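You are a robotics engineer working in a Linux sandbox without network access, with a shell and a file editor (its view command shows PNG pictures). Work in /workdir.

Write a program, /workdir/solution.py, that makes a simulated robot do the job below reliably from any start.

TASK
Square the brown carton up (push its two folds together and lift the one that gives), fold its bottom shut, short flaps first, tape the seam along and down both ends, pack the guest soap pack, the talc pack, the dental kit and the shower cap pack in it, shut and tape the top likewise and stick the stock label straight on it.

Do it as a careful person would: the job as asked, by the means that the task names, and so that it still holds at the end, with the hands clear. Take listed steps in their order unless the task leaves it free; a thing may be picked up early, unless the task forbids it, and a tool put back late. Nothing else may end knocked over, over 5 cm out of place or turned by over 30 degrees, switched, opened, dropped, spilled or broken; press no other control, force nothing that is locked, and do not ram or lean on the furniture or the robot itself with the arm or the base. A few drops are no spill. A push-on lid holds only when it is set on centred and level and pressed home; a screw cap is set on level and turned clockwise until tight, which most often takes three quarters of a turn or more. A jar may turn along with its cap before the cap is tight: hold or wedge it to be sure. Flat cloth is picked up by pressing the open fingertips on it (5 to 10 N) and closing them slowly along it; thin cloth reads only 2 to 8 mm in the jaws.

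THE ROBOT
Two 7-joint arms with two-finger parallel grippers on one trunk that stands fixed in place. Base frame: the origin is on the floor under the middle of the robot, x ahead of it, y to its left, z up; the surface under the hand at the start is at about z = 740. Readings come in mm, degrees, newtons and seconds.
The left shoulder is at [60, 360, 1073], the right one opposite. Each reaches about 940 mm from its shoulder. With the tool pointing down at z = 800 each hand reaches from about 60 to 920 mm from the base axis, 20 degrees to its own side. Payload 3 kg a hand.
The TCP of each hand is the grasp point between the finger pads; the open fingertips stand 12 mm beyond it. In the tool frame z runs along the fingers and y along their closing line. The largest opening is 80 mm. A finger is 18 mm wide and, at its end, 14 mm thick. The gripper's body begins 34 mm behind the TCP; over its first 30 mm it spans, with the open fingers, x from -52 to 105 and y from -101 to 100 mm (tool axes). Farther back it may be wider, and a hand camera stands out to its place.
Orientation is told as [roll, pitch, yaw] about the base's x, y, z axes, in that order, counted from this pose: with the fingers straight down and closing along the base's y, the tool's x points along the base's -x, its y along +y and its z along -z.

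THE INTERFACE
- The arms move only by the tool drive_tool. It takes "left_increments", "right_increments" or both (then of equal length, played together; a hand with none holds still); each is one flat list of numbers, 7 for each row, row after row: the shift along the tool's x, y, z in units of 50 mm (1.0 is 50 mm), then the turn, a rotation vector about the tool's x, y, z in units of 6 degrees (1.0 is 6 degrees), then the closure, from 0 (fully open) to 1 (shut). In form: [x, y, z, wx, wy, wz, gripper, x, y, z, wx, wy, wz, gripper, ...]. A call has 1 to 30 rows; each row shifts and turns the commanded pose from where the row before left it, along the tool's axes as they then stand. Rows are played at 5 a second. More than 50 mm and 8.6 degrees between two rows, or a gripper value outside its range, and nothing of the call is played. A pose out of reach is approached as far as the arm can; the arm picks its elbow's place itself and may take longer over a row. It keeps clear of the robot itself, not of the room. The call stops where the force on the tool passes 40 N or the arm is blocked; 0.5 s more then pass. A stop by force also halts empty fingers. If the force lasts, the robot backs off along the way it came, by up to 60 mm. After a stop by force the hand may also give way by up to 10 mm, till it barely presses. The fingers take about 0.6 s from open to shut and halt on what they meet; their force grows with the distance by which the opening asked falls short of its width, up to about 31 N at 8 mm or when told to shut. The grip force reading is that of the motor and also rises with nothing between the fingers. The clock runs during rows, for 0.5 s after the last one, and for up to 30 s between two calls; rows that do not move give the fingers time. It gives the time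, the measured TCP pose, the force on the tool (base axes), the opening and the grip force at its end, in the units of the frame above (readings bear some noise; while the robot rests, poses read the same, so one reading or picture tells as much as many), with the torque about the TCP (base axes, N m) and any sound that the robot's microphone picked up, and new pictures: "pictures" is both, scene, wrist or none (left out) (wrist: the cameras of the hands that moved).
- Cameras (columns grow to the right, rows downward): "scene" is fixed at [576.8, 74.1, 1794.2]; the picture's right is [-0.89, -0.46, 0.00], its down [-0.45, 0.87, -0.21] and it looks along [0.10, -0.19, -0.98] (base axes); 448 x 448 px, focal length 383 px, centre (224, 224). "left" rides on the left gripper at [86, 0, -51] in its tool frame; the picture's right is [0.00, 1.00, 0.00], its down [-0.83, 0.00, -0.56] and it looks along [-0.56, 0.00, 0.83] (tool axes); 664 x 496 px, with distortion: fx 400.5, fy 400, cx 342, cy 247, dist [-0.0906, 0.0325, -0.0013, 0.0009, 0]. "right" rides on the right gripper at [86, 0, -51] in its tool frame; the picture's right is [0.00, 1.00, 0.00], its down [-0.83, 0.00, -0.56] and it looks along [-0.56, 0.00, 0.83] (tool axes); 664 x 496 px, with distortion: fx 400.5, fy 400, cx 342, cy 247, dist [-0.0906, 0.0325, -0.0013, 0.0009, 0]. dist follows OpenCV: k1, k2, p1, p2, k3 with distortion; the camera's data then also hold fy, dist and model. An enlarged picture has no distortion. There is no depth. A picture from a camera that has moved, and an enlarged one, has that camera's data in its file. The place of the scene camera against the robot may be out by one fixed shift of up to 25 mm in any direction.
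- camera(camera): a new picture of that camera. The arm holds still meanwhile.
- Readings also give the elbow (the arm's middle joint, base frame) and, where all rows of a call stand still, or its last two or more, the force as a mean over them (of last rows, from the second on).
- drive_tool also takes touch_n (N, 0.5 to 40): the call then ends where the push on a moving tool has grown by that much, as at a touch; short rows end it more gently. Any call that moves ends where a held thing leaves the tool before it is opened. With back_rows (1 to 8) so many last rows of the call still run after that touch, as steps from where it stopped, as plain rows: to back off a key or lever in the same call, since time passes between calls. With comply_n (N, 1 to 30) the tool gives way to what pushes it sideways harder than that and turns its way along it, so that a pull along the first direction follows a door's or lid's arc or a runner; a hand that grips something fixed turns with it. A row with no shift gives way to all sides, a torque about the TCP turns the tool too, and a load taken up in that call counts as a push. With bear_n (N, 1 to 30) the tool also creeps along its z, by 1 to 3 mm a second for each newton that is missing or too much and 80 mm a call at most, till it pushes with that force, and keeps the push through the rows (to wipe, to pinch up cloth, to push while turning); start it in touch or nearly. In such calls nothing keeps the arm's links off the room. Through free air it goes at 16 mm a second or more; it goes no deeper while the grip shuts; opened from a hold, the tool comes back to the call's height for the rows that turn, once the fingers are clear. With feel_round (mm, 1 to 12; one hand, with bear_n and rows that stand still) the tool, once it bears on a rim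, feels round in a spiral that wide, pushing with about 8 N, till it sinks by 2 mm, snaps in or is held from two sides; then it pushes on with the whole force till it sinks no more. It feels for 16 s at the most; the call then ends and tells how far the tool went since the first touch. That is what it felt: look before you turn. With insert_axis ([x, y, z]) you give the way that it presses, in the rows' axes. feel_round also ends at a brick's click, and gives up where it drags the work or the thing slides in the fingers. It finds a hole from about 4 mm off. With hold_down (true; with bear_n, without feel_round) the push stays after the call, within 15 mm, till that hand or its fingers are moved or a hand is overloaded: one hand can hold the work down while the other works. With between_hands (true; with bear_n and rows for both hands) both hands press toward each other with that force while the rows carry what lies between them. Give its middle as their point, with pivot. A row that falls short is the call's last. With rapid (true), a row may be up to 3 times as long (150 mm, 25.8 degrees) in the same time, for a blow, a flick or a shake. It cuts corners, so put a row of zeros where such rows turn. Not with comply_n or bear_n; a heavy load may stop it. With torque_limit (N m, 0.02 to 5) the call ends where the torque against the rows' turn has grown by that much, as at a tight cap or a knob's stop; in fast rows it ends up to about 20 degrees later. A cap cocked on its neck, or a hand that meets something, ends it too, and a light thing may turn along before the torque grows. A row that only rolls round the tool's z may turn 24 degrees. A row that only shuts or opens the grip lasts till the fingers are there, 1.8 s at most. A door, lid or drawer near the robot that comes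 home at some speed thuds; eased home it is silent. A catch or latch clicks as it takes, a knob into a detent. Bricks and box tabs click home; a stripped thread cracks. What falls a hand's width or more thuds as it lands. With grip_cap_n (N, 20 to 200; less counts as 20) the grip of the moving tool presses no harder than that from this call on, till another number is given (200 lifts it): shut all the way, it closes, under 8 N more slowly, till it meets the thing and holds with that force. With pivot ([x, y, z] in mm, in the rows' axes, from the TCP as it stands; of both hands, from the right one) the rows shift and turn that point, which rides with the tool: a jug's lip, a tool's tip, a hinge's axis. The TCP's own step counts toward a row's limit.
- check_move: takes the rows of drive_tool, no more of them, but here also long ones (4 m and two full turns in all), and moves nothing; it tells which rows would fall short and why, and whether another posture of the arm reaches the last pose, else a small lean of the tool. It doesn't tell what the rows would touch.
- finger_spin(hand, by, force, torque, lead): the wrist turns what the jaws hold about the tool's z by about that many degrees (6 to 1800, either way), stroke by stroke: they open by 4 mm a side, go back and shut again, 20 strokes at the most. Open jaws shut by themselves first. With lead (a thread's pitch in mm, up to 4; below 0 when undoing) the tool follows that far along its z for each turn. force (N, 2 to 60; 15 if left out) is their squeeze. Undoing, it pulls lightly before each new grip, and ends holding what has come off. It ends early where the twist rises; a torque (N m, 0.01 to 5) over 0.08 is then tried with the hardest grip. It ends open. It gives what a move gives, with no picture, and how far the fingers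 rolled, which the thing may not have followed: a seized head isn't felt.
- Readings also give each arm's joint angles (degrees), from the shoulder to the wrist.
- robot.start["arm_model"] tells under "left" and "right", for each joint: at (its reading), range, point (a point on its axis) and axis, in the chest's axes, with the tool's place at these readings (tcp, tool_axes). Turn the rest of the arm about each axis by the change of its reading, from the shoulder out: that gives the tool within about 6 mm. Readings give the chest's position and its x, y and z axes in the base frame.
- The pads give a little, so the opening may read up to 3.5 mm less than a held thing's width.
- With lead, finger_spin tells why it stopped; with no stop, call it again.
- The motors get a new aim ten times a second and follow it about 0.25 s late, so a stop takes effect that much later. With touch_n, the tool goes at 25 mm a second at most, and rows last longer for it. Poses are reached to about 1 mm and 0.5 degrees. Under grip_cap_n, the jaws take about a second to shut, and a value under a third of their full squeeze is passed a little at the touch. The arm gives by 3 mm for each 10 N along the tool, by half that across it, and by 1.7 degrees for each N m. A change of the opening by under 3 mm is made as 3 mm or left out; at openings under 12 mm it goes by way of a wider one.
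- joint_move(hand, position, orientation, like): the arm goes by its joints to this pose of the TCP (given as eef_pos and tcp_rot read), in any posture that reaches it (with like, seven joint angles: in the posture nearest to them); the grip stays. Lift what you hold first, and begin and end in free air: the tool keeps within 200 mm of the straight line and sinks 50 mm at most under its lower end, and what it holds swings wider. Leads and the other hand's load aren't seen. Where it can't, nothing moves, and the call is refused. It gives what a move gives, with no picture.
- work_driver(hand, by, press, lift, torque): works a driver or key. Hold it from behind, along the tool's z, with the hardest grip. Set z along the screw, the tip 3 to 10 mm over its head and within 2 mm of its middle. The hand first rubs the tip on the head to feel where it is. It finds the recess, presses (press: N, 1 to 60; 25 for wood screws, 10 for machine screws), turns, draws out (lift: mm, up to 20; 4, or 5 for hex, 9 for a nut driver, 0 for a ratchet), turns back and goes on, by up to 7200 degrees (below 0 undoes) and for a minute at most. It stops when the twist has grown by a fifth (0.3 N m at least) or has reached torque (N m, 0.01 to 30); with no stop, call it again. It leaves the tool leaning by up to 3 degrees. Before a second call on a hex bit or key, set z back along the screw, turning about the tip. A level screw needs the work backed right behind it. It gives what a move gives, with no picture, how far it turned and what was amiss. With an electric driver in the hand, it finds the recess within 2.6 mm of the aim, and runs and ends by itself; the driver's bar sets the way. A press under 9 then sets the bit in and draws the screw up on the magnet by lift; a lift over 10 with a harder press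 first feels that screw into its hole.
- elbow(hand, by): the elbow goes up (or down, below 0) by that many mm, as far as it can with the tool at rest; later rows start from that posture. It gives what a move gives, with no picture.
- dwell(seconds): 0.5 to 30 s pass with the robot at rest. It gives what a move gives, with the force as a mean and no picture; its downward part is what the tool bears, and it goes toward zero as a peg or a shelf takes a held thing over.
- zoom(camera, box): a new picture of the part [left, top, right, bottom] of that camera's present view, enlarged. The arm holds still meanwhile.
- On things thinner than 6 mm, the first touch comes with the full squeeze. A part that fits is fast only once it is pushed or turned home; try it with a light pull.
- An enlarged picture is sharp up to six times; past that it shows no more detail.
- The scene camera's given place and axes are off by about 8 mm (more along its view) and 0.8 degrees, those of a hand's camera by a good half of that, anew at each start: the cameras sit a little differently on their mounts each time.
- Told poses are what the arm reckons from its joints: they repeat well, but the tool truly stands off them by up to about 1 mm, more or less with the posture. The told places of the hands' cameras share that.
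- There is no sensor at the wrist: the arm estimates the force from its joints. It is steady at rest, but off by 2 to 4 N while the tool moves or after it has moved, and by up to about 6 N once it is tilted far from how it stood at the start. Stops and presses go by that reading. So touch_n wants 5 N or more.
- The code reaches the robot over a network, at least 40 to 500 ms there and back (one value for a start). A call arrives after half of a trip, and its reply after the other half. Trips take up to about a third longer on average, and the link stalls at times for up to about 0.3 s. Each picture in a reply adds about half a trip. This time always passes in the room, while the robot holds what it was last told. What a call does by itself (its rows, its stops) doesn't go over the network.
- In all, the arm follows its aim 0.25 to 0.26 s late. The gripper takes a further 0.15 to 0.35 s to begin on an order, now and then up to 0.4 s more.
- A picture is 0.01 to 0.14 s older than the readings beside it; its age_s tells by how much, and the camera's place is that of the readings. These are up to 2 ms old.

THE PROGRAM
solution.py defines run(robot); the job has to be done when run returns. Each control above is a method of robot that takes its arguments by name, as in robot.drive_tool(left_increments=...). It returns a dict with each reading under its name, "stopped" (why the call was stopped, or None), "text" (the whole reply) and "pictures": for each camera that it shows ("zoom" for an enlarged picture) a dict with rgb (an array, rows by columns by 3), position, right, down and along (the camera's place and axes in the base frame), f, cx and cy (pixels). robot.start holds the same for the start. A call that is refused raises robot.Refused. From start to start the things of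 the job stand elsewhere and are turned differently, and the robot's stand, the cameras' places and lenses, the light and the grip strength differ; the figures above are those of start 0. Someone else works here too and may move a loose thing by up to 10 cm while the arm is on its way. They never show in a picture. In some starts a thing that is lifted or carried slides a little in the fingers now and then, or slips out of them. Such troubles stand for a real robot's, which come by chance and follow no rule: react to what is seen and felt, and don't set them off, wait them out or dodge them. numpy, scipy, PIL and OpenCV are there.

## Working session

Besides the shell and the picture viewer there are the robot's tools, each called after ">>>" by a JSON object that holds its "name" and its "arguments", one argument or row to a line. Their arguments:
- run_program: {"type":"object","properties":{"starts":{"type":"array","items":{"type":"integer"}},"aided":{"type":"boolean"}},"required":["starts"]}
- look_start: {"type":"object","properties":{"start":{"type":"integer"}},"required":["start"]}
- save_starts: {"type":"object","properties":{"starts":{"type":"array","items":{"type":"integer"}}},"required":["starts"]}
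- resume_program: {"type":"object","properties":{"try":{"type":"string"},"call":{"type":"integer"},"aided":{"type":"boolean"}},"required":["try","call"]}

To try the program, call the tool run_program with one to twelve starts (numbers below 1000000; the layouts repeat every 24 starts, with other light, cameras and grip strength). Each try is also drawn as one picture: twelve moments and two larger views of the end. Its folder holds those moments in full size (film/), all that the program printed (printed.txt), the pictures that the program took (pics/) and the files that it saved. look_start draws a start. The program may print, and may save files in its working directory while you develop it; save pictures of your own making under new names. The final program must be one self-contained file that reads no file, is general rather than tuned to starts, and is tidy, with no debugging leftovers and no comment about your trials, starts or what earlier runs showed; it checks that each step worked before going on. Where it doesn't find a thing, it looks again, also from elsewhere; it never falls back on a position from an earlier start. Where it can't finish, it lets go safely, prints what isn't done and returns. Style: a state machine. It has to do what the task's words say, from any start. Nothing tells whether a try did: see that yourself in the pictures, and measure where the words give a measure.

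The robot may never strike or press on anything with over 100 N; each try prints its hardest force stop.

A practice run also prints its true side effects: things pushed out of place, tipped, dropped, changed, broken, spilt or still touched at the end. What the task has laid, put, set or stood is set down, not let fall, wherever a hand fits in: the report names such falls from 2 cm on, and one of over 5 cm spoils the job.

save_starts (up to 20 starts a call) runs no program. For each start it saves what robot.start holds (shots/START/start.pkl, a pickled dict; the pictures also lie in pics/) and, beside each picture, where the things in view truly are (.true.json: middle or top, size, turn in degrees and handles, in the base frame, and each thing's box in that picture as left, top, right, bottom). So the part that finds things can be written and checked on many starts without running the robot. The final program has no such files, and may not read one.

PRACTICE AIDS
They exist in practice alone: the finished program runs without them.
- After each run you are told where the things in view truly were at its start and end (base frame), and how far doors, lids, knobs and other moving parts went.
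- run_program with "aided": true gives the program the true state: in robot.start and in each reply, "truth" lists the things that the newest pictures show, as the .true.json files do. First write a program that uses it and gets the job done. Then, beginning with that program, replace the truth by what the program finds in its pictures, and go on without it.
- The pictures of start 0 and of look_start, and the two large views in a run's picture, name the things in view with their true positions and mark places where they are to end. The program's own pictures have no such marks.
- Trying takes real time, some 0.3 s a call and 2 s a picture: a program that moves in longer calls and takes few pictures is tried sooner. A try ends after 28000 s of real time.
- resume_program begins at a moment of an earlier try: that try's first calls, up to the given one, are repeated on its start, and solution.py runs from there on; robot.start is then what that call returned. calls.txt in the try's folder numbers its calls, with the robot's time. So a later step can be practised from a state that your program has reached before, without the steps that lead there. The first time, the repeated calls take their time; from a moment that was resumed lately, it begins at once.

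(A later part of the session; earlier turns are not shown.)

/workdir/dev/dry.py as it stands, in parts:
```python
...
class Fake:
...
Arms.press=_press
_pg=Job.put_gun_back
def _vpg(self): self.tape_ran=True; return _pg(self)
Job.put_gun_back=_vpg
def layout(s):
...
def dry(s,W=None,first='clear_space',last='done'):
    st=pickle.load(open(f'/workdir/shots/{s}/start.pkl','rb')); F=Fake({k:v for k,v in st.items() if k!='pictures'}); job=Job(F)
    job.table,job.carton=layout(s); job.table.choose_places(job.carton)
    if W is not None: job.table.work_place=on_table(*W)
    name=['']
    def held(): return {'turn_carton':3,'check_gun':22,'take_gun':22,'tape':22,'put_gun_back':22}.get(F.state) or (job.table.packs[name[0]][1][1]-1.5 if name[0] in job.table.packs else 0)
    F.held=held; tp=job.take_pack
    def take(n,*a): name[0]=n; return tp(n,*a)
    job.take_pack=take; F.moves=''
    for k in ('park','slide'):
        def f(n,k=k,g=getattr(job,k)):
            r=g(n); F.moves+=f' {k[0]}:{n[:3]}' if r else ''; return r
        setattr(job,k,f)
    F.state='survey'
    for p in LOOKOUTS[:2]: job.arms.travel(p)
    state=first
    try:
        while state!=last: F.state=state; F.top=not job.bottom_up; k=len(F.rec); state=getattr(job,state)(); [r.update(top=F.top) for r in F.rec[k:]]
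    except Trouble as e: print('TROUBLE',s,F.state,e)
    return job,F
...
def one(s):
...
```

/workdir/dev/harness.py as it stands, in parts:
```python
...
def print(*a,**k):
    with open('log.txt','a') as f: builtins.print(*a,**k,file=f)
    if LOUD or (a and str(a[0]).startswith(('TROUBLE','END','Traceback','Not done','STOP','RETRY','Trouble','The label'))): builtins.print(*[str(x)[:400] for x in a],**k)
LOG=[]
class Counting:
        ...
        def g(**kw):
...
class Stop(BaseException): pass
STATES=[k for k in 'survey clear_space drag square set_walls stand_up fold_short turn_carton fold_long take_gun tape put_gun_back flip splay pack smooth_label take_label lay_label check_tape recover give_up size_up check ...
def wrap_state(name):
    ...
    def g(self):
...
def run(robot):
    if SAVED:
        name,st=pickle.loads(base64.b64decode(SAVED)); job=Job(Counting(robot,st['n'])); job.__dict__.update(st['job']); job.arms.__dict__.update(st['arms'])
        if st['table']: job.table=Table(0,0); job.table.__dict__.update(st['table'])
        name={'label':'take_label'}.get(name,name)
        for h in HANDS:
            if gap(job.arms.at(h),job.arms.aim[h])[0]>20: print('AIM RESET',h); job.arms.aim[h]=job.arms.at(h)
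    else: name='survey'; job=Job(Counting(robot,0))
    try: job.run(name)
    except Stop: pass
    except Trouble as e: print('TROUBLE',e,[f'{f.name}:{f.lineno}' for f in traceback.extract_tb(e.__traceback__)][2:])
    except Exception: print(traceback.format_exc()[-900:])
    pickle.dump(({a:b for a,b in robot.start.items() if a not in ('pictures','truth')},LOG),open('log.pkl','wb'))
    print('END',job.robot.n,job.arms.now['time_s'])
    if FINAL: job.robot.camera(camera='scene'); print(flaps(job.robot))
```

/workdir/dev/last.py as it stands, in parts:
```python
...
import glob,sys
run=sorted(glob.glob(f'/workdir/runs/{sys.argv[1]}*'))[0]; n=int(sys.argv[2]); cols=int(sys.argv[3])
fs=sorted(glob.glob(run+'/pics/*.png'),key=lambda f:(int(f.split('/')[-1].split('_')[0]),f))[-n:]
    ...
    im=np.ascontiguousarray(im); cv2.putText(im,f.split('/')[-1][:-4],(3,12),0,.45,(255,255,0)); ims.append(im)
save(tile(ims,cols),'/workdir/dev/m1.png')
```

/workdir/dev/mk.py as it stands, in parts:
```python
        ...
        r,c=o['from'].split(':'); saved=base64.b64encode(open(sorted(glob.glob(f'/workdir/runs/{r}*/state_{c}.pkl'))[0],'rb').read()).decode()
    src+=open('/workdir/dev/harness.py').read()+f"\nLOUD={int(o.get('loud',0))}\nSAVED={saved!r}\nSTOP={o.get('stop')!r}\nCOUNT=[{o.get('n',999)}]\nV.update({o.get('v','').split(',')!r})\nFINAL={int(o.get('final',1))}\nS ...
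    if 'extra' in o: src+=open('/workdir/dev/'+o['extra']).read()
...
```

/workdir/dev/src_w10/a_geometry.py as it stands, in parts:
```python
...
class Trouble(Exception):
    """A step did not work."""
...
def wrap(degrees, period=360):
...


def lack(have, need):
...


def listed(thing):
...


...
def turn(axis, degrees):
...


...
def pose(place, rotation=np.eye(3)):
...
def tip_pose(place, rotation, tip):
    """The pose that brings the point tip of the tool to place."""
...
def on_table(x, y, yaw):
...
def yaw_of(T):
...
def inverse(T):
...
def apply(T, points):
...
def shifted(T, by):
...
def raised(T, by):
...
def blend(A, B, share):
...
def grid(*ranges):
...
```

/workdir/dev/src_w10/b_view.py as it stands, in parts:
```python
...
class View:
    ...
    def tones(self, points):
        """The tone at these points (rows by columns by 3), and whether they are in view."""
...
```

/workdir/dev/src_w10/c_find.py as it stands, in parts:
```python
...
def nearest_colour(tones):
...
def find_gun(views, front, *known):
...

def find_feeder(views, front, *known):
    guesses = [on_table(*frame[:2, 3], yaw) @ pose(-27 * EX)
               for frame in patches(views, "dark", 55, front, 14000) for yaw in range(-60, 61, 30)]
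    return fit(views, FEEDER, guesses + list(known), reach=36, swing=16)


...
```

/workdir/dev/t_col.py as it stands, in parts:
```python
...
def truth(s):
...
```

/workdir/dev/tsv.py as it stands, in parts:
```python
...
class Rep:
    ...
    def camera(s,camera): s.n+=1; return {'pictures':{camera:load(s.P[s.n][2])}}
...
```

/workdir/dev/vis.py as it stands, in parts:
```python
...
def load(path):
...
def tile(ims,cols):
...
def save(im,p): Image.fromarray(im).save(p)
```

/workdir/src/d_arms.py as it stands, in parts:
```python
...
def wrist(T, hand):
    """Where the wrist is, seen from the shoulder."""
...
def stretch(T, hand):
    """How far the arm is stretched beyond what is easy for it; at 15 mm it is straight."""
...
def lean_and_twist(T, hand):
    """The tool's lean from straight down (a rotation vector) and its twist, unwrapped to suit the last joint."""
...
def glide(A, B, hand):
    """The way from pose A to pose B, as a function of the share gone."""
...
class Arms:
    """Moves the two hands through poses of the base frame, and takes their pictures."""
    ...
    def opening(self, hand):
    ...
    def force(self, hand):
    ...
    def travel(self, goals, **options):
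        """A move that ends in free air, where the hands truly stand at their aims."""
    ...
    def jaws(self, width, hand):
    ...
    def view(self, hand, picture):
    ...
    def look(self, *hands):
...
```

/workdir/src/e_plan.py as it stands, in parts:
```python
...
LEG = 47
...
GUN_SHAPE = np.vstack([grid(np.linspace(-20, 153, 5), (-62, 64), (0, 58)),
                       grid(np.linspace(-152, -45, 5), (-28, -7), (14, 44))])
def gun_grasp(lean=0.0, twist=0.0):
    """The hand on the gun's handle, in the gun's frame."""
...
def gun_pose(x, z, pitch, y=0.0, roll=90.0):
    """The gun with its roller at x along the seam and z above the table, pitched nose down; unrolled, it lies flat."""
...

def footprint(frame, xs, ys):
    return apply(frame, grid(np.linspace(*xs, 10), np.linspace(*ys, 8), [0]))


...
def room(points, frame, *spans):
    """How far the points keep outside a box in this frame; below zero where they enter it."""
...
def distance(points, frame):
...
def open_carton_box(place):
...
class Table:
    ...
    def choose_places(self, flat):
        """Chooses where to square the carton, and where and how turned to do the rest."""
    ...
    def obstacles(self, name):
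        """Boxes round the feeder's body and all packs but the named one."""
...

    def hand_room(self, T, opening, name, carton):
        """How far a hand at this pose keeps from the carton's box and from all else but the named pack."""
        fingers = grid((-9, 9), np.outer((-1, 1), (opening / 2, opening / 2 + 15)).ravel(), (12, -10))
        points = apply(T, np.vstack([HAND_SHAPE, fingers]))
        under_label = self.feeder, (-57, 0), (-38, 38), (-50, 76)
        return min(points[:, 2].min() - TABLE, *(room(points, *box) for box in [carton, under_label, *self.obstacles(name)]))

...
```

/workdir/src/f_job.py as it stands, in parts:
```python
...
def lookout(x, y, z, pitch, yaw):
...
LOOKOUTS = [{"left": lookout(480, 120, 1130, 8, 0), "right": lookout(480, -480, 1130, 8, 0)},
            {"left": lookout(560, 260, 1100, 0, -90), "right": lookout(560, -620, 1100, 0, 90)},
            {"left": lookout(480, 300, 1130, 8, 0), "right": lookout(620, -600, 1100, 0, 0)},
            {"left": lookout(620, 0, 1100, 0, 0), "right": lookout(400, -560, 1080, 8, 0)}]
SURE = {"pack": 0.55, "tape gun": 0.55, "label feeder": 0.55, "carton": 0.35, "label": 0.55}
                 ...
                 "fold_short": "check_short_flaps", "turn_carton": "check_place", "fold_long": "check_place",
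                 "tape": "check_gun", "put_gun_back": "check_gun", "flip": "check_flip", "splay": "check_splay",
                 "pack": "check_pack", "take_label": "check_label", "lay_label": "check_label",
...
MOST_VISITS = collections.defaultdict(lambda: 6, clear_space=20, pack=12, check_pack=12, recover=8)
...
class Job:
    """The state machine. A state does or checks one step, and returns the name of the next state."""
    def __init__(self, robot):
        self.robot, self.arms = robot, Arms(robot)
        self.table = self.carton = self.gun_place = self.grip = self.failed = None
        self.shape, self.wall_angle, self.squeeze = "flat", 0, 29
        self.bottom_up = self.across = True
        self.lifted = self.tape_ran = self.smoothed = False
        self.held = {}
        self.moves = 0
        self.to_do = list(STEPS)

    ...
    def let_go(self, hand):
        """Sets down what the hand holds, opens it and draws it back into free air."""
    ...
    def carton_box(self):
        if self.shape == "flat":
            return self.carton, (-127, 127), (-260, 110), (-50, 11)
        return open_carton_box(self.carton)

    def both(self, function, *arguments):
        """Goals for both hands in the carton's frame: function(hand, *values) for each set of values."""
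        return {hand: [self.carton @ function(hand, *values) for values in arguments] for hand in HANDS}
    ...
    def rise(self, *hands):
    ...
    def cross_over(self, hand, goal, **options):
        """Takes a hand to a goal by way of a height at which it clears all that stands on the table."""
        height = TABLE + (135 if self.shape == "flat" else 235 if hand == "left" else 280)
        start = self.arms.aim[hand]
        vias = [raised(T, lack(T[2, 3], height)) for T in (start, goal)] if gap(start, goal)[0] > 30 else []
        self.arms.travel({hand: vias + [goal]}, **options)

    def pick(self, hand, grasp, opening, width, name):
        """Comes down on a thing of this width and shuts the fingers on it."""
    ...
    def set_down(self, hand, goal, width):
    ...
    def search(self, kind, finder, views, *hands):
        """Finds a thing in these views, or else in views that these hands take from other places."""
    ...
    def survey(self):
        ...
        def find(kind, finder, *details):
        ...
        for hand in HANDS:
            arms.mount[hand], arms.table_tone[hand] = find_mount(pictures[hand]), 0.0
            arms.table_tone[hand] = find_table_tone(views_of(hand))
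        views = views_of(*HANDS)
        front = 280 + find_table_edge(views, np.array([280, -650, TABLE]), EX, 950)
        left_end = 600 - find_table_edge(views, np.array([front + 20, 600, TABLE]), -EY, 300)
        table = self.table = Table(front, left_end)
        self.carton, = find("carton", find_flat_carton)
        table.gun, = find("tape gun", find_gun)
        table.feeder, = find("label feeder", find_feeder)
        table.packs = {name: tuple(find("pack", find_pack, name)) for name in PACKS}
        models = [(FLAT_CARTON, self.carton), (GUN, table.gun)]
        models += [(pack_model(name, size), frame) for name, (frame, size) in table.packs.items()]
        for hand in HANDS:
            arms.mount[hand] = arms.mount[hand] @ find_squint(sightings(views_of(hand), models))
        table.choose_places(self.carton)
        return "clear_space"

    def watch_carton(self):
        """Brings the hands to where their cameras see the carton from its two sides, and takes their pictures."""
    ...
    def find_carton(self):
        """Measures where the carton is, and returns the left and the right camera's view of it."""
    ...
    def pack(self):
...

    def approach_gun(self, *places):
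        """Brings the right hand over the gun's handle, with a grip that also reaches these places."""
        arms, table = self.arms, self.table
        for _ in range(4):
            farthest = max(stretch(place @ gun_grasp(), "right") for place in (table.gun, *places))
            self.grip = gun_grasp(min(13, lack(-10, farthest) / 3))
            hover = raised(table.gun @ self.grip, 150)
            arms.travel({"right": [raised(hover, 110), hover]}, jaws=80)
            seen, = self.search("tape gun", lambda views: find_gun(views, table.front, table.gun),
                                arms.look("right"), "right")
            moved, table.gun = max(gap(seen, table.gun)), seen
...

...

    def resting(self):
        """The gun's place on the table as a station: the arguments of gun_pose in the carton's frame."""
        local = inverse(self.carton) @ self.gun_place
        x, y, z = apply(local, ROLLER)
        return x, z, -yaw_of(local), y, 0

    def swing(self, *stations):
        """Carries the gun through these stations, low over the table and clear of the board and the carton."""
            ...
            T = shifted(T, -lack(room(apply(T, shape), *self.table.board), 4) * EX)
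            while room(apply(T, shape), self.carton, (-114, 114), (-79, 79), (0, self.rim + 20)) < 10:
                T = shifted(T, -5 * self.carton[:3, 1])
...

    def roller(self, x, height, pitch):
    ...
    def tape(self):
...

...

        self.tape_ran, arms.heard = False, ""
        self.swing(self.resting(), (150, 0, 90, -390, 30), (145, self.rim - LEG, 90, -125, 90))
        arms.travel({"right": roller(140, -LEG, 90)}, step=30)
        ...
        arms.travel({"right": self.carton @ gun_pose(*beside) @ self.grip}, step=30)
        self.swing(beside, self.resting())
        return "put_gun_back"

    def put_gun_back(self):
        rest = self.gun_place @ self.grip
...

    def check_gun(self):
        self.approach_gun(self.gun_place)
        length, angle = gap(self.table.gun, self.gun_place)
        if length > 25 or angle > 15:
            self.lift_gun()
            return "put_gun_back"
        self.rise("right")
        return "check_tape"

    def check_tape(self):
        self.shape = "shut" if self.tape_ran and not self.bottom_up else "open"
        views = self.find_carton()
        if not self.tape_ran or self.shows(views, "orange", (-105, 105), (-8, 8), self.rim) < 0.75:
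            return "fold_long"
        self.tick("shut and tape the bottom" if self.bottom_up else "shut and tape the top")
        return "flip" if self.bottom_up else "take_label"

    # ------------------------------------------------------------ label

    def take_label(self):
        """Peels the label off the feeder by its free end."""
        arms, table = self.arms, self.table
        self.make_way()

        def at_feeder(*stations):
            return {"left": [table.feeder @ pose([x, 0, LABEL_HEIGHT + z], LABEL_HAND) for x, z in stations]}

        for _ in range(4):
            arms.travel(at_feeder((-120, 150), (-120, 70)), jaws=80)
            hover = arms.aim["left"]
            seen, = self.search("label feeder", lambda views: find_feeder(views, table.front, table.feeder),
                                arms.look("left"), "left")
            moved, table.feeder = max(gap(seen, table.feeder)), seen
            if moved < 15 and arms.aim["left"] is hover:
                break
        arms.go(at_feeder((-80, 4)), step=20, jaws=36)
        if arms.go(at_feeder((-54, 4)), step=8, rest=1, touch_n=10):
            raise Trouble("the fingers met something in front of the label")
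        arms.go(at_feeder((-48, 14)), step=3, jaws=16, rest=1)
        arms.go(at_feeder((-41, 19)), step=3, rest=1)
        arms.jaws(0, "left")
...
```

```bash
cd /workdir; python3 - <<'E'
p='src/c_find.py'; s=open(p).read()
s=s.replace('''def find_feeder(views''','''def find_roll(views, spots):
    """The middle of the gun's roll, however the gun lies: among these spots, where most views show its colour."""
    votes = sum(seen & (nearest_colour(tones) == "orange") for tones, seen in (view.tones(spots) for view in views))
    likely = spots[(votes >= 2) & (votes >= np.sort(votes, axis=None)[-40])]
    if not len(likely):
        return None
    near = np.linalg.norm(likely[:, None] - likely[::len(likely) // 300 + 1], axis=2) < 80
    return likely[near[:, near.sum(axis=0).argmax()]].mean(axis=0)


def find_feeder(views''')
open(p,'w').write(s)

p='src/e_plan.py'; s=open(p).read()
s=s.replace('''def footprint(''','''def right_arm_reaches(T):
    arm = wrist(T, "right")
    return stretch(T, "right") < 6 and -105 < lean_and_twist(T, "right")[1] - math.degrees(math.atan2(arm[1], arm[0])) < 195


def footprint(''',1)
s+='''
    def fetching(self, place, carton):
        """A clear grip on the gun, and the frame as near to place as may be in which this grip can lay it down."""
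        options = []
        for lean, twist, short in grid((0, 4, 8, 13, -13), (0, 180), (0, -45, 45)):
            grip, goal = gun_grasp(lean, twist), place @ pose([0, 0, 0], turn(EZ, short))
            ends = self.gun @ grip, goal @ grip
            if all(map(right_arm_reaches, ends)) and self.hand_room(ends[0], 56, None, carton, self.board) > 3:
                strain = max(lack(-10, stretch(T, "right")) for T in ends)
                options.append((abs(lean) + twist + 10 * abs(short) + strain, grip, goal))
        return min(options, key=lambda option: option[0])[1:] if options else None

    def raking(self, point, carton):
        """A clear pose of the right hand with its fingertips at this point."""
        options = []
        for forward, leftward, twist in grid((0, 12, 24, 36), (0, 15, 30), range(0, 360, 45)):
            rotation = turn(EY, -forward) @ turn(EX, leftward) @ turn(EZ, twist) @ DOWN
            T = tip_pose(point, rotation, [0, 0, 12.5])
            if right_arm_reaches(T):
                clear = self.hand_room(T, 0, None, carton, self.board)
                options.append((10 * lack(clear, 15) + forward + leftward, T))
        return min(options, key=lambda option: option[0])[1] if options else None
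'''
s=s.replace('''    def hand_room(self, T, opening, name, carton):
        """How far a hand at this pose keeps from the carton's box and from all else but the named pack."""''','''    def hand_room(self, T, opening, name, *boxes):
        """How far a hand at this pose keeps from these boxes, the feeder and all packs but the named one."""''')
s=s.replace('''for box in [carton, under_label, *self.obstacles(name)]))''','''for box in [*boxes, under_label, *self.obstacles(name)]))''')
open(p,'w').write(s)

p='src/f_job.py'; s=open(p).read()
s=s.replace('''            {"left": lookout(480, 300, 1130, 8, 0), "right": lookout(620, -600, 1100, 0, 0)},
''','''            {"left": lookout(760, 160, 1080, -8, -90), "right": lookout(760, -440, 1080, -8, 90)},
            {"left": lookout(480, 300, 1130, 8, 0), "right": lookout(620, -600, 1100, 0, 0)},
''')
s=s.replace('''            return self.carton, (-127, 127), (-260, 110), (-50, 11)
        return open_carton_box(self.carton)
''','''            return self.carton, (-127, 127), (-260, 110), (-50, 11)
        if self.across:
            return open_carton_box(self.carton)
        return self.carton, (-114, 114), (-79, 79), (-50, self.rim + 45)
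''')
s=s.replace('''        vias = [raised(T, lack(T[2, 3], height)) for T in (start, goal)] if gap(start, goal)[0] > 30 else []
        self.arms.travel({hand: vias + [goal]}, **options)
''','''        vias = [raised(T, lack(T[2, 3], height)) for T in (start, goal)]
        upright = distance(start[None, :3, 3], goal) < 30 and gap(start, goal)[1] < 15
        self.arms.travel({hand: goal if upright else vias + [goal]}, **options)
''')
old=s[s.index('    def approach_gun('):s.index('    def resting(self)')]
new='''    def approach_gun(self, place=None):
        """Brings the right hand over the gun and looks at it from there, till it lies where the plan took it to be.

        Chooses the grip, and returns where that grip can lay the gun down; nothing, if the gun cannot be grasped.
        """
        arms, table = self.arms, self.table
        for _ in range(4):
            steps = table.fetching(table.gun if place is None else place, self.carton_box())
            if steps is None:
                return None
            self.grip, goal = steps
            hover = raised(table.gun @ self.grip, 150)
            self.cross_over("right", hover, jaws=80)
            seen, = self.search("tape gun", lambda views: find_gun(views, table.front, table.gun),
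                                arms.look("right"), "right")
            moved, table.gun = max(gap(seen, table.gun)), seen
            if moved < 15 and gap(arms.aim["right"], hover)[0] < 60:
                return goal
        raise Trouble("the tape gun does not lie still")

    def grasp_gun(self):
        self.pick("right", self.table.gun @ self.grip, 56, 23.5, "gun's handle")

    def take_gun(self):
        rested, self.tape_ran = self.table.gun, False
        if self.approach_gun() is None or self.grip[0, 0] > 0:
            self.let_go("left")
            return "check_gun"
        if max(gap(self.table.gun, rested)) > 15:
            self.gun_place = self.table.gun
        self.grasp_gun()
        return "tape"

'''
s=s.replace(old,new)
s=s.replace('''    def resting(self):
        """The gun's place on the table as a station: the arguments of gun_pose in the carton's frame."""
        local = inverse(self.carton) @ self.gun_place
''','''    def station(self, gun):
        """A frame of the lying gun as the arguments of gun_pose."""
        local = inverse(self.carton) @ gun
''')
s=s.replace('self.swing(self.resting(), ','self.swing(self.station(self.table.gun), ')
s=s.replace('''        self.swing(beside, self.resting())
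        return "put_gun_back"
''','''        self.swing(beside, self.station(self.table.gun))
        self.set_down("right", self.table.gun @ self.grip, 23.5)
        return "check_gun"
''')
s=s.replace('''            while room(apply(T, shape), self.carton, (-114, 114), (-79, 79), (0, self.rim + 20)) < 10:''','''            while room(apply(T, shape), *self.carton_box()) < 10:''')
s=s.replace('''        self.tape_ran, arms.heard = False, ""
''','''        arms.heard = ""
''')
old=s[s.index('    def put_gun_back('):s.index('    def check_tape(self)')]
new='''    def check_gun(self):
        """Looks whether the gun lies in its place, and how else to get it there."""
        try:
            self.gun_goal = self.approach_gun(self.gun_place)
        except Trouble as trouble:
            print(f"The gun has to be raked out: {trouble}")
            self.gun_goal = None
        length, angle = gap(self.table.gun, self.gun_place)
        if self.gun_goal is not None and (length > 25 or angle > 15):
            return "fetch_gun"
        self.rise("right")
        return "rake_gun" if self.gun_goal is None else "check_tape"

    def fetch_gun(self):
        """Carries a gun that has fallen back to its place; just over the table, if nothing is in the way."""
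        table = self.table
        start, end = (raised(frame @ self.grip, 18) for frame in (table.gun, self.gun_goal))
        way = glide(start, end, "right")
        swept = np.vstack([apply(way(share) @ inverse(self.grip), GUN_SHAPE) for share in np.linspace(0, 1, 20)])
        free = min(room(swept, *box) for box in [self.carton_box(), table.board, *table.obstacles(None)]) > 5
        self.grasp_gun()
        self.arms.travel({"right": [raised(T, 0 if free else self.rim + 60) for T in (start, end)]}, step=25)
        self.set_down("right", self.gun_goal @ self.grip, 23.5)
        table.gun = self.gun_goal
        return "check_gun"

    def rake_gun(self):
        """Draws a gun that lies hemmed in, or leans on something, into the open with the fingertips on its roll."""
        arms, table = self.arms, self.table
        self.rise(*HANDS)
        views = self.find_carton()
        for poses in LOOKOUTS[:3]:
            arms.travel(poses)
            views += arms.look(*HANDS)
        spots = grid(np.arange(table.front, table.front + 460, 8), np.arange(-900, 200, 8), [0])
        roll = find_roll(views, spots + np.outer(np.arange(15, 250, 8) + TABLE, EZ)[:, None])
        hand = None if roll is None else table.raking(roll + 20 * EZ, self.carton_box())
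        if hand is None:
            raise Trouble("the gun's roll is out of sight or out of reach")
        self.cross_over("right", raised(hand, 60), jaws=0)
        if not arms.go({"right": raised(hand, TABLE + 10 - roll[2] - 20)}, step=5, touch_n=8):
            raise Trouble("the fingers have missed the gun's roll")
        x, y, _ = apply(inverse(self.carton), roll)
        shifts = [self.carton[:3, :2] @ (to_x - x, to_y - y) for to_x, to_y in ((x, min(y, -260)), (90, -420))]
        arms.go({"right": [shifted(arms.aim["right"], shift) for shift in shifts]}, step=10, bear_n=9, exact=False)
        arms.aim["right"] = arms.at("right")
        self.rise("right")
        table.gun = on_table(*(roll + shifts[1])[:2], yaw_of(self.gun_place))
        return "check_gun"

'''
s=s.replace(old,new)
s=s.replace('''"tape": "check_gun", "put_gun_back": "check_gun",''','''"tape": "check_gun", "fetch_gun": "check_gun", "rake_gun": "check_gun",''')
s=s.replace('''self.table = self.carton = self.gun_place = self.grip = self.failed = None''','''self.table = self.carton = self.gun_place = self.gun_goal = self.grip = self.failed = None''')
s=s.replace('''        table.gun, = find("tape gun", find_gun)
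''','''        table.gun = self.gun_place = find("tape gun", find_gun)[0]
''')
open(p,'w').write(s)
p='dev/harness.py'; s=open(p).read()
s=s.replace("take_gun tape put_gun_back flip","take_gun tape fetch_gun rake_gun turn_gun_over flip")
s=s.replace("'Trouble','The label'","'Trouble','The label','The gun'")
s=s.replace("        name={'label':'take_label'}.get(name,name)\n","        name={'label':'take_label'}.get(name,name)\n        if job.gun_place is None: job.gun_place=job.table.gun\n")
open(p,'w').write(s)
p='dev/dry.py'; s=open(p).read()
s=s.replace('''_pg=Job.put_gun_back
def _vpg(self): self.tape_ran=True; return _pg(self)
Job.put_gun_back=_vpg''','''_pg=Job.check_gun
def _vpg(self): self.tape_ran=True; return _pg(self)
Job.check_gun=_vpg''')
s=s.replace("job.table.choose_places(job.carton)\n    if W","job.table.choose_places(job.carton); job.gun_place=job.table.gun\n    if W")
open(p,'w').write(s)
E
cat > dev/x_drop.py <<'E'

# practice only: let the gun go at chosen points of the carry, to exercise the recovery
def gun_truth(job,tag):
    r=job.robot.camera(camera='scene'); g=[t for t in r.get('truth',[]) if t['name']=='blue tape gun']
    print(f' {tag}', (apply(inverse(job.carton),g[0]['centre']).round(), round(wrap(g[0]['yaw']-yaw_of(job.carton))), 'tilt',g[0].get('tilt')) if g else None, end='')
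_tr=Arms.travel
class Done(BaseException): pass
def _tape(self):
    arms=self.arms
    if not DROPS: raise Stop
    kind,share=DROPS.pop(0); print('\nDROP',kind,share,end='')
    legs=[]
    Arms.travel=lambda a,goals,**o: legs.append(listed(goals['right']))
    beside=-148,self.rim-LEG,52,-140,90
    self.swing(self.station(self.table.gun), (150, 0, 90, -390, 30), (145, self.rim - LEG, 90, -125, 90)); self.swing(beside,self.station(self.table.gun))
    Arms.travel=_tr
    out=legs[0]+[blend(legs[0][-1],self.roller(140,-LEG,90),k/4) for k in range(1,5)]
    if kind=='out': way=out[:share+1]
    else: arms.travel({'right':legs[1][::-1]}); way=[self.roller(-148,-LEG,52)] if share<0 else []; way+=legs[1][:max(share,0)+1]
    n=len(way); arms.travel({'right':way[:-1]}) if n>1 else None
    arms.go({'right':way[-1]},jaws=60,rest=5); self.held.clear()
    print(' heard',arms.now.get('heard'),end='')
    self.rise('right'); self.let_go('left'); self.watch_carton(); gun_truth(self,'lies'); 
    return 'check_gun'
Job.tape=_tape
def _ct(self): gun_truth(self,'BACK'); return 'take_gun'
Job.check_tape=_ct
MOST_VISITS.default_factory=lambda:40
E
cd dev; python3 dry.py 2 18 10 2>&1 | cut -c1-330; cd ..; (cat dev/x_drop.py; echo "DROPS=[('out',16),('out',22),('out',27),('back',6),('out',31),('back',2),('out',34)]") > dev/x.py; python3 dev/mk.py from=075_start0:115 extra=x.py final=0
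```

```text
2 Q[ 548. -270.] W[ 578. -270.]5 rrll p:gue p:den || 
18 Q[ 677. -140.] W[ 677. -160.]-5 lrrlrl p:sho p:gue p:den || stand_u:L j7+5 | stand_u:R j7+7 | tape:R j4+7 | take_la2:L j4-7
10 Q[ 657. -170.] W[ 647. -160.]0 rll p:gue p:den || 
```

>>> {"name": "resume_program", "arguments": {
  "try": "075_start0",
  "call": 115,
  "aided": true
}}

```text
start 0: the program ran to its end; ended at 2276 s after 1387 calls; force stops 0; side effects: none; picture: runs/078_start0/film.png
truly, at the start (base frame, mm): brown carton middle [736.0, -215.0, 742.0], turned -87.0 degrees; guest soap pack middle [600.0, 36.0, 756.0], turned -112.0 degrees; brown carton inside top [692.0, -217.0, 818.0], turned -87.0 degrees; talc pack middle [702.0, 232.0, 757.0], turned 49.0 degrees; dental kit middle [717.0, -20.0, 754.0], turned -122.0 degrees; shower cap pack middle [586.0, 151.0, 754.0], turned 29.0 degrees; stock label middle [843.0, 124.0, 815.0], turned -56.0 degrees; brown carton left bottom flap middle [649.0, -185.0, 748.0], turned to 0.0 degrees (shut 90.0, open 0.0); brown carton front bottom flap middle [647.0, -220.0, 742.0], turned to 0.0 degrees (shut 90.0, open 0.0); brown carton back bottom flap middle [656.0, -370.0, 751.0], turned to 0.0 degrees (shut 90.0, open 0.0); brown carton left wall middle [734.0, -180.0, 748.0], turned to 2.0 degrees (shut 90.0, open 0.0); brown carton right bottom flap middle [662.0, -404.0, 744.0], turned to -0.0 degrees (shut 90.0, open 0.0); brown carton back wall middle [745.0, -364.0, 751.0], turned to 178.0 degrees (shut 90.0, open 0.0); label feeder middle [865.0, 139.0, 777.0], turned -56.0 degrees; brown carton left top flap middle [819.0, -175.0, 748.0], turned to 0.0 degrees (shut 90.0, open 0.0); brown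 carton front top flap middle [825.0, -209.0, 742.0], turned to 0.0 degrees (shut 90.0, open 0.0)
truly, at the end (base frame, mm): brown carton middle [616.0, -69.0, 866.0], turned -179.0 degrees; guest soap pack middle [593.0, 280.0, 756.0], turned -150.0 degrees; brown carton inside top [617.0, -145.0, 911.0], turned -179.0 degrees; talc pack middle [702.0, 232.0, 757.0], turned 49.0 degrees; shower cap pack middle [586.0, 151.0, 754.0], turned 29.0 degrees; stock label middle [843.0, 124.0, 815.0], turned -56.0 degrees; blue tape gun middle [768.0, -522.0, 767.0], turned -92.0 degrees; brown carton front bottom flap middle [616.0, -99.0, 940.0], turned to 53.1 degrees (shut 90.0, open 0.0); label feeder middle [865.0, 139.0, 777.0], turned -56.0 degrees; brown carton left bottom flap middle [687.0, -143.0, 914.0], turned to 88.8 degrees (shut 90.0, open 0.0); brown carton left wall middle [726.0, -144.0, 866.0], turned to 87.4 degrees (shut 90.0, open 0.0); brown carton back wall middle [612.0, -222.0, 866.0], turned to 92.6 degrees (shut 90.0, open 0.0); brown carton back bottom flap middle [611.0, -192.0, 940.0], turned to 53.3 degrees (shut 90.0, open 0.0); brown carton front top flap middle [616.0, -69.0, 778.0], turned to 0.9 degrees (shut 90.0, open 0.0); brown carton right bottom flap middle [540.0, -148.0, 914.0], turned to 89.2 degrees (shut 90.0, open 0.0); brown carton back top flap middle [612.0, -222.0, 778.0], turned to 1.0 degrees (shut 90.0, open 0.0)
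truly, parts that move: brown carton left bottom flap turns from 90 (shut) to 0 (open) degrees: 0 at the start, 0 to 142.5 on the way, 88.8 at the end; brown carton front bottom flap turns from 90 (shut) to 0 (open) degrees: 0 at the start, 0 to 90.3 on the way, 53.1 at the end; brown carton back bottom flap turns from 90 (shut) to 0 (open) degrees: 0 at the start, 0 to 90.3 on the way, 53.3 at the end; brown carton left wall turns from 90 (shut) to 0 (open) degrees: 2 at the start, 2 to 135 on the way, 87.4 at the end; brown carton right bottom flap turns from 90 (shut) to 0 (open) degrees: -0 at the start, -0 to 144 on the way, 89.2 at the end; brown carton back wall turns from 90 (shut) to 0 (open) degrees: 178 at the start, 45 to 178 on the way, 92.6 at the end; brown carton left top flap turns from 90 (shut) to 0 (open) degrees: 0 at the start, 0 to 0 on the way, 0 at the end; brown carton front top flap turns from 90 (shut) to 0 (open) degrees: 0 at the start, 0 to 1.4 on the way, 0.9 at the end
n row 3 (right hand): the arm was blocked (forearm on something outside); the commanded pose is now the measured one
The gun has to be raked out: the tape gun is not to be found
The gun has to be raked out: the tape gun is not to be found
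The gun has to be raked out: the tape gun is not to be found
The gun has to be raked out: the tape gun is not to be found
The gun has to be raked out: the tape gun is not to be found
The gun has to be raked out: the tape gun is not to be found
The gun has to be raked out: the tape gun is not to be found
The gun has to be raked out: the tape gun is not to be found
The gun has to be raked out: the tape gun is not to be found
The gun has to be raked out: the tape gun is not to be found
The gun has to be raked out: the tape gun is not to be found
The gun has to be raked out: the tape gun is not to be found
The gun has to be raked out: the tape gun is not to be found
The gun has to be raked out: the tape gun is not to be found
The gun has to be raked out: the tape gun is not to be found
The gun has to be raked out: the tape gun is not to be found
The gun has to be raked out: the tape gun is not to be found
The gun has to be raked out: the tape gun is not to be found
The gun has to be raked out: the tape gun is not to be found
The gun has to be raked out: the tape gun is not to be found
The gun has to be raked out: the tape gun is not to be found
The gun has to be raked out: the tape gun is not to be found
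The gun has to be raked out: the tape gun is not to be found
The gun has to be raked out: the tape gun is not to be found
The gun has to be raked out: the tape gun is not to be found
The gun has to be raked out: the tape gun is not to be found
The gun has to be raked out: the tape gun is not to be found
The gun has to be raked out: the tape gun is not to be found
The gun has to be raked out: the tape gun is not to be found
The gun has to be raked out: the tape gun is not to be found
The gun has to be raked out: the tape gun is not to be found
The gun has to be raked out: the tape gun is not to be found
The gun has to be raked out: the tape gun is not to be found
The gun has to be raked out: the tape gun is not to be found
The gun has to be raked out: the tape gun is not to be found
The gun has to be raked out: the tape gun is not to be found
Not done: shut and tape the bottom; pack the talc pack; pack the guest soap pack; pack the shower cap pack; pack the dental kit; shut and tape the top; stick the label on
END 1502 2276.1
```

```bash
cd /workdir; head -c 3500 runs/078_start0/log.txt | cut -c1-420; cd dev; python3 - <<'E'
from vis import *
import glob
fs=sorted(glob.glob(f'/workdir/runs/078_start0/pics/*.png'),key=lambda f:int(f.split('/')[-1].split('_')[0]))
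print([f.split('/')[-1] for f in fs[:50]])
E
```

```text
[take_gun 115]  gun [ 744. -598.] -2 s=0.79
DROP out 16 heard None lies (array([ 173., -246.,   29.]), -79, 'tilt', 0)[check_gun 130]  gun [ 807. -457.] -157 s=0.20  gun [ 818. -388.] -77 s=0.86  gun [ 817. -391.] -78 s=0.79[fetch_gun 137][check_gun 145]  gun [ 742. -597.] -1 s=0.81 BACK (array([  91., -454.,   29.]), -2, 'tilt', 0)[take_gun 149]  gun [ 741. -597.] -2 s=0.80
DROP out 22 heard None lies None[check_gun 164]  gun [ 764. -614.] -6 s=0.00  gun [ 946. -319.] -139 s=0.00  gun [ 975. -269.] -114 s=0.00  gun [ 963. -257.] -116 s=0.27  gun [ 983. -270.] -111 s=0.00  gun [ 740. -592.] 9 s=0.00The gun has to be raked out: the tape gun is not to be found
[rake_gun 182]  fits 0.52 0.52  C [ 631. -140.] 2 s=0.52 a=90 e=[-3.5  4.7] 0.0 W=87.9 B[89 89 53 53] T[0 . 1 1] t90

    #196 R p=[ 921. -280.  865.] e=[2.  1.8 7.3] F=[ 2.4 -0.4 -1.2] o=0.0  the right forearm leant on something, up to 20 NTrouble in rake_gun: stopped in row 3 (right hand): the arm was blocked (forearm on something outside); the commanded pose is now the measured one
[recover 197]
    #198 R p=[ 924. -280.  869.] e=[-0.1 -0.3  0.7] F=[ 1.9 -1.5 -1. ] o=12.2  the right forearm leant on something, up to 10 N
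    #199 R p=[ 911. -280.  881.] e=[-1.2 -0.7 -3.5] F=[ 1.3 -1.2 -2.4] o=12.2  the right forearm leant on something, up to 9 N[check_gun 203]  gun [ 728. -593.] 9 s=0.00  gun [ 947. -319.] -137 s=0.00  gun [ 974. -271.] -113 s=0.00  gun [ 964. -257.] -116 s=0.27  gun [ 982. -269.] -111 s=0.00  gun [ 754. -619.] 5 s=0.00The gun has to be raked out: the tape gun is not to be found
[rake_gun 221]  fits 0.54 0.54  C [ 624. -139.] 1 s=0.54 a=90 e=[-2.  5.] -0.0 W=87.4 B[89 89 53 53] T[0 -0 1 1] t90
[check_gun 239]  gun [ 969. -505.] -138 s=0.00  gun [ 913. -446.] -124 s=0.31  gun [ 946. -434.] -112 s=0.56[rake_gun 248]  fits 0.55 0.55  C [ 611. -141.] 1 s=0.55 a=90 e=[-2.5  5.3] -0.1 W=87.4 B[89 89 53 53] T[0 . 1 1] t90
[check_gun 265]  gun [ 762. -539.] -112 s=0.41  gun [ 760. -542.] -110 s=0.50  gun [ 723. -577.] -11 s=0.00  gun [ 683. -542.] 6 s=0.00  gun [ 762. -539.] -112 s=0.43  gun [ 763. -541.] -111 s=0.51The gun has to be raked out: the tape gun is not to be found
[rake_gun 283]  fits 0.55 0.54  C [ 611. -141.] 1 s=0.55 a=90 e=[-2.5  5.3] -0.1 W=87.4 B[89 89 53 53] T[. -0 1 1] t90
[check_gun 300]  gun [ 759. -527.] -114 s=0.36  gun [ 757. -529.] -113 s=0.50  gun [ 719. -565.] -10 s=0.00  gun [ 701. -536.] 8 s=0.00  gun [ 758. -526.] -115 s=0.41  gun [ 723. -579.] 10 s=0.00The gun has to be raked out: the tape gun is not to be found
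[rake_gun 318]  fits 0.54 0.55  C [ 611. -141.] 1 s=0.54 a=90 e=[-2.5  5.3] 0.2 W=87.4 B[89 89 53 53] T[. -0 1 1] t90
[check_gun 335]  gun [ 725. -561.] -12 s=0.00  gun [ 763. -526.] -114 s=0.49  gun [ 724. -560.] -13 s=0.00  gun [ 693. -542.] 9 s=0.00  gun [ 765. -523.] -116 s=0.41  gun [ 726. -572.] 5 s=0.00The gun has to be raked out: the tape gun is not to be found
[rake_gun 353]  fits 0.53 0.53  C [ 611. -141.] 1 s=0.53 a=90 e=[-2.5  5.3] 0.2 W=87.4 B[89 89 53 53] T[. -0 1 1] t90
[check_gun 370]  gun [ 762. -522.] -116 s=0.36  gun [ 759. -525.] -115 s=0.50  gun [ 721. -558.] -15 s=0.00  gun [ 721. -530.] 5 s=0.00  gun [ 723. -569.] 4 s=0.00  gun [ 721. -565.] -5 s=0.00The gun has to be raked out: the tape gun is not to be found
[rake_gun 388]  fits 0.54 0.54  C [ 611. -141.] 1 s=0.54 a=90 e=[-2.5  4.6] 0.2 W=87.4 B[89 89 53 53] T[. -0 1 1] t90
[check_gun 406]  gun [ 762. -524.] -116 s=0.37  gun [ 760. -527.] -114 s=0.50  gun [
['148_right.png', '160_left.png', '161_right.png', '162_scene.png', '164_right.png', '167_right.png', '169_right.png', '180_right.png', '182_scene.png', '184_right.png', '196_left.png', '197_right.png', '198_scene.png', '200_right.png', '203_right.png', '206_right.png', '209_right.png', '213_right.png', '216_right.png', '220_left.png', '221_right.png', '223_left.png', '224_right.png', '226_left.png', '227_right.png', '229_left.png', '230_right.png', '241_right.png', '244_right.png', '248_right.png', '251_right.png', '254_right.png', '257_right.png', '261_left.png', '262_right.png', '264_left.png', '265_right.png', '268_left.png', '269_right.png', '271_left.png', '272_right.png', '280_right.png', '283_right.png', '286_right.png', '290_left.png', '291_right.png', '293_left.png', '294_right.png', '296_left.png', '297_right.png']
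```

```bash
cd /workdir/dev; cat > pick.py <<'E'
# usage: pick.py run cols name name ...
from vis import *
import glob,sys
run=sorted(glob.glob(f'/workdir/runs/{sys.argv[1]}*'))[0]; ims=[]
for n in sys.argv[3:]:
    f=glob.glob(f'{run}/pics/{n}*.png')[0]; im=load(f)['rgb']
    if 'scene' in f: im=cv2.resize(im[10:310,120:420],(496,496),interpolation=cv2.INTER_CUBIC)
    im=np.ascontiguousarray(im); cv2.putText(im,f.split('/')[-1][:-4],(3,12),0,.45,(255,255,0)); ims.append(im)
save(cv2.resize(tile(ims,int(sys.argv[2])),None,fx=.75,fy=.75,interpolation=cv2.INTER_AREA),'/workdir/dev/m1.png')
E
python3 pick.py 078 3 198_scene 209_right 229_left 286_right 297_right 294_right
```

```text
(no output)
```

View /workdir/dev/m1.png

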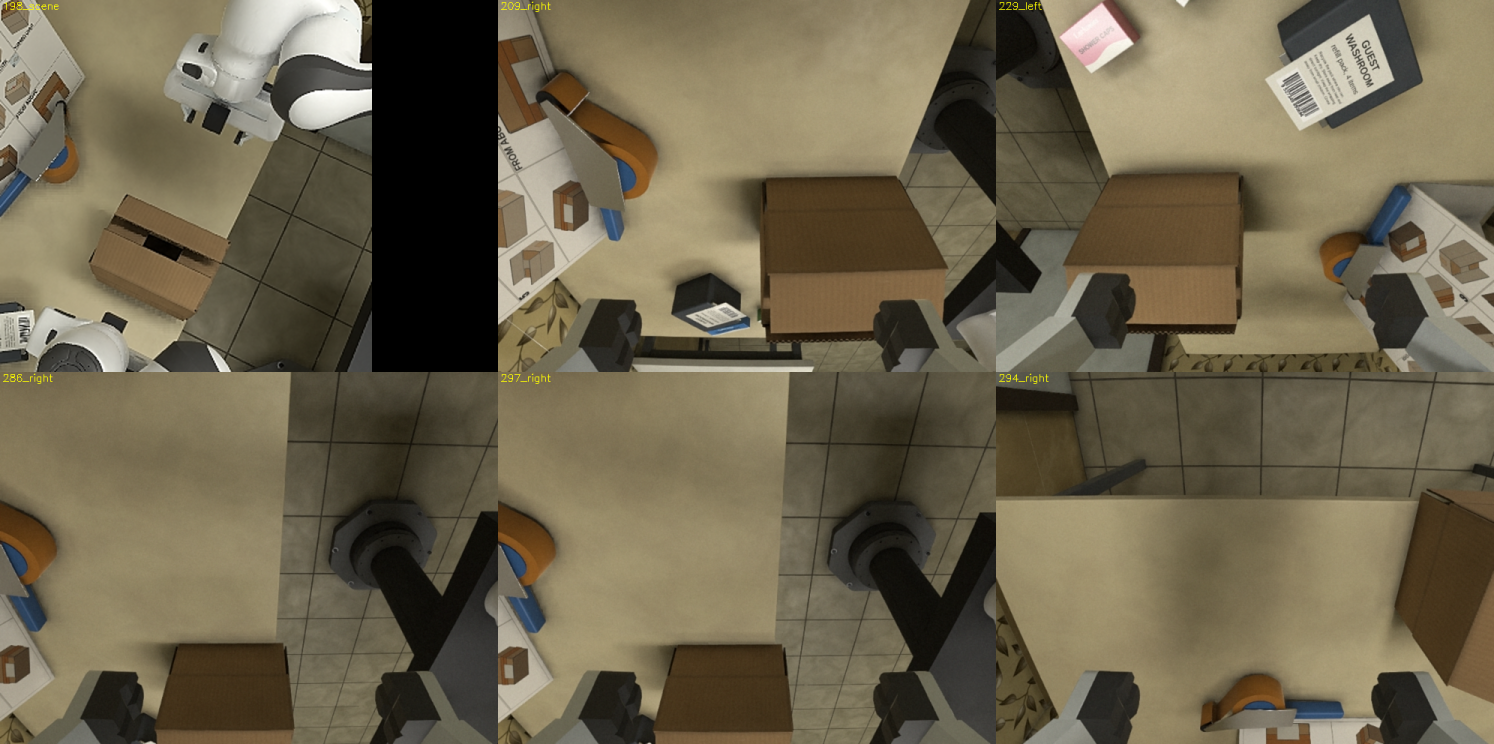

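```bash
cd /workdir; cat > dev/x.py <<'E'

def gt(job,tag):
    r=job.robot.camera(camera='scene'); g=[t for t in r.get('truth',[]) if t['name']=='blue tape gun']; a=job.arms
    print(f'\n {tag}', (np.round(g[0]['centre']), g[0]['yaw'], 'tilt',g[0].get('tilt')) if g else None, a.force('right'), a.opening('right'), a.now['right_grip_force'], a.now.get('heard'),end='')
def over(self,F,y,twist):
    arms=self.arms
    def hand(angle,lift=0):
        side=np.sign(90-angle); a=90-abs(90-angle)
        return F@pose([side*(150-288*cos(a)+29*sin(a)),y,288*sin(a)+29*cos(a)+lift],turn(EY,-side*a/2)@turn(EZ,twist)@DOWN)
    self.cross_over('right',raised(hand(0),60),jaws=56); arms.go({'right':hand(0)},step=8); arms.jaws(LIGHT,'right'); gt(self,'held')
    arms.go({'right':[hand(a) for a in range(5,31,5)]},step=20,rest=1); gt(self,'30')
    arms.go({'right':[hand(a) for a in range(35,61,5)]},step=20,rest=1); gt(self,'60')
    arms.jaws(0,'right')
    arms.go({'right':[hand(60,45),hand(120,45)]},step=15,spin=5,rest=1); gt(self,'120up')
    arms.go({'right':[hand(120)]},step=8,rest=1); gt(self,'120')
    arms.jaws(LIGHT,'right')
    arms.go({'right':[hand(a) for a in range(125,151,5)]},step=20,rest=1); gt(self,'150')
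    arms.go({'right':[hand(a) for a in range(155,181,5)]},step=20,rest=1); gt(self,'180')
    arms.jaws(56,'right'); arms.travel({'right':raised(hand(180),150)},jaws=80); gt(self,'free')
LIGHT=19.5
def _tg(self):
    self.let_go('left'); self.approach_gun(); F=self.table.gun
    over(self,F,-17.5,0)
    F2=F@pose([0,0,0],turn(EZ,180))
    for tw in (0,90):
        self.arms.travel({'right':F@pose([-40,-60*(tw>0),220],turn(EZ,tw)@DOWN)}); self.arms.look('right')
    g=self.robot.truth['blue tape gun']; F2=on_table(*g['centre'][:2],yaw_of(F2))
    over(self,F2,17.5,180)
    raise Stop
Job.take_gun=_tg
E
python3 dev/mk.py from=075_start0:115 extra=x.py final=0
```

```text
(no output)
```

>>> {"name": "resume_program", "arguments": {
  "try": "075_start0",
  "call": 115,
  "aided": true
}}

```text
start 0: the program ran to its end; ended at 424 s after 98 calls; force stops 0; side effects: none; picture: runs/079_start0/film.png
truly, at the start (base frame, mm): brown carton middle [736.0, -215.0, 742.0], turned -87.0 degrees; guest soap pack middle [600.0, 36.0, 756.0], turned -112.0 degrees; brown carton inside top [692.0, -217.0, 818.0], turned -87.0 degrees; talc pack middle [702.0, 232.0, 757.0], turned 49.0 degrees; dental kit middle [717.0, -20.0, 754.0], turned -122.0 degrees; shower cap pack middle [586.0, 151.0, 754.0], turned 29.0 degrees; stock label middle [843.0, 124.0, 815.0], turned -56.0 degrees; brown carton left bottom flap middle [649.0, -185.0, 748.0], turned to 0.0 degrees (shut 90.0, open 0.0); brown carton front bottom flap middle [647.0, -220.0, 742.0], turned to 0.0 degrees (shut 90.0, open 0.0); brown carton back bottom flap middle [656.0, -370.0, 751.0], turned to 0.0 degrees (shut 90.0, open 0.0); brown carton left wall middle [734.0, -180.0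, 748.0], turned to 2.0 degrees (shut 90.0, open 0.0); brown carton right bottom flap middle [662.0, -404.0, 744.0], turned to -0.0 degrees (shut 90.0, open 0.0); brown carton back wall middle [745.0, -364.0, 751.0], turned to 178.0 degrees (shut 90.0, open 0.0); label feeder middle [865.0, 139.0, 777.0], turned -56.0 degrees; brown carton left top flap middle [819.0, -175.0, 748.0], turned to 0.0 degrees (shut 90.0, open 0.0); brown carton front top flap middle [825.0, -209.0, 742.0], turned to 0.0 degrees (shut 90.0, open 0.0)
truly, at the end (base frame, mm): brown carton middle [635.0, -69.0, 866.0], turned -179.0 degrees; guest soap pack middle [593.0, 280.0, 756.0], turned -150.0 degrees; brown carton inside top [637.0, -145.0, 911.0], turned -179.0 degrees; talc pack middle [702.0, 232.0, 757.0], turned 49.0 degrees; dental kit middle [831.0, 319.0, 754.0], turned -150.0 degrees; shower cap pack middle [586.0, 151.0, 754.0], turned 29.0 degrees; stock label middle [843.0, 124.0, 815.0], turned -56.0 degrees; brown carton right bottom flap middle [560.0, -148.0, 914.0], turned to 88.5 degrees (shut 90.0, open 0.0); brown carton back bottom flap middle [632.0, -194.0, 943.0], turned to 47.5 degrees (shut 90.0, open 0.0); brown carton front bottom flap middle [636.0, -97.0, 943.0], turned to 47.6 degrees (shut 90.0, open 0.0); brown carton right wall middle [522.0, -148.0, 866.0], turned to 87.7 degrees (shut 90.0, open 0.0); blue tape gun middle [797.0, -726.0, 767.0], turned -154.0 degrees; brown carton left bottom flap middle [707.0, -143.0, 914.0], turned to 88.5 degrees (shut 90.0, open 0.0); brown carton back wall middle [633.0, -222.0, 866.0], turned to 92.3 degrees (shut 90.0, open 0.0); brown carton right top flap middle [522.0, -148.0, 782.0], turned to -0.0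 degrees (shut 90.0, open 0.0); brown carton left wall middle [746.0, -143.0, 866.0], turned to 87.7 degrees (shut 90.0, open 0.0)
truly, parts that move: brown carton left bottom flap turns from 90 (shut) to 0 (open) degrees: 0 at the start, 0 to 89.7 on the way, 88.5 at the end; brown carton front bottom flap turns from 90 (shut) to 0 (open) degrees: 0 at the start, 0 to 89.9 on the way, 47.6 at the end; brown carton back bottom flap turns from 90 (shut) to 0 (open) degrees: 0 at the start, 0 to 89.9 on the way, 47.5 at the end; brown carton left wall turns from 90 (shut) to 0 (open) degrees: 2 at the start, 2 to 87.7 on the way, 87.7 at the end; brown carton right bottom flap turns from 90 (shut) to 0 (open) degrees: -0 at the start, -0 to 89.7 on the way, 88.5 at the end; brown carton back wall turns from 90 (shut) to 0 (open) degrees: 178 at the start, 92.1 to 178 on the way, 92.3 at the end; brown carton left top flap turns from 90 (shut) to 0 (open) degrees: 0 at the start, 0 to 0 on the way, 0 at the end; brown carton front top flap turns from 90 (shut) to 0 (open) degrees: 0 at the start, 0 to 1.3 on the way, 1.3 at the end
Trouble in take_gun: a hand cannot reach its place
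Trouble in take_gun: a hand cannot reach its place
Trouble in take_gun: a hand cannot reach its place
Trouble in take_gun: a hand cannot reach its place
Trouble in take_gun: a hand cannot reach its place
Trouble in take_gun: a hand cannot reach its place
Not done: shut and tape the bottom; pack the talc pack; pack the guest soap pack; pack the shower cap pack; pack the dental kit; shut and tape the top; stick the label on
END 213 423.6
```

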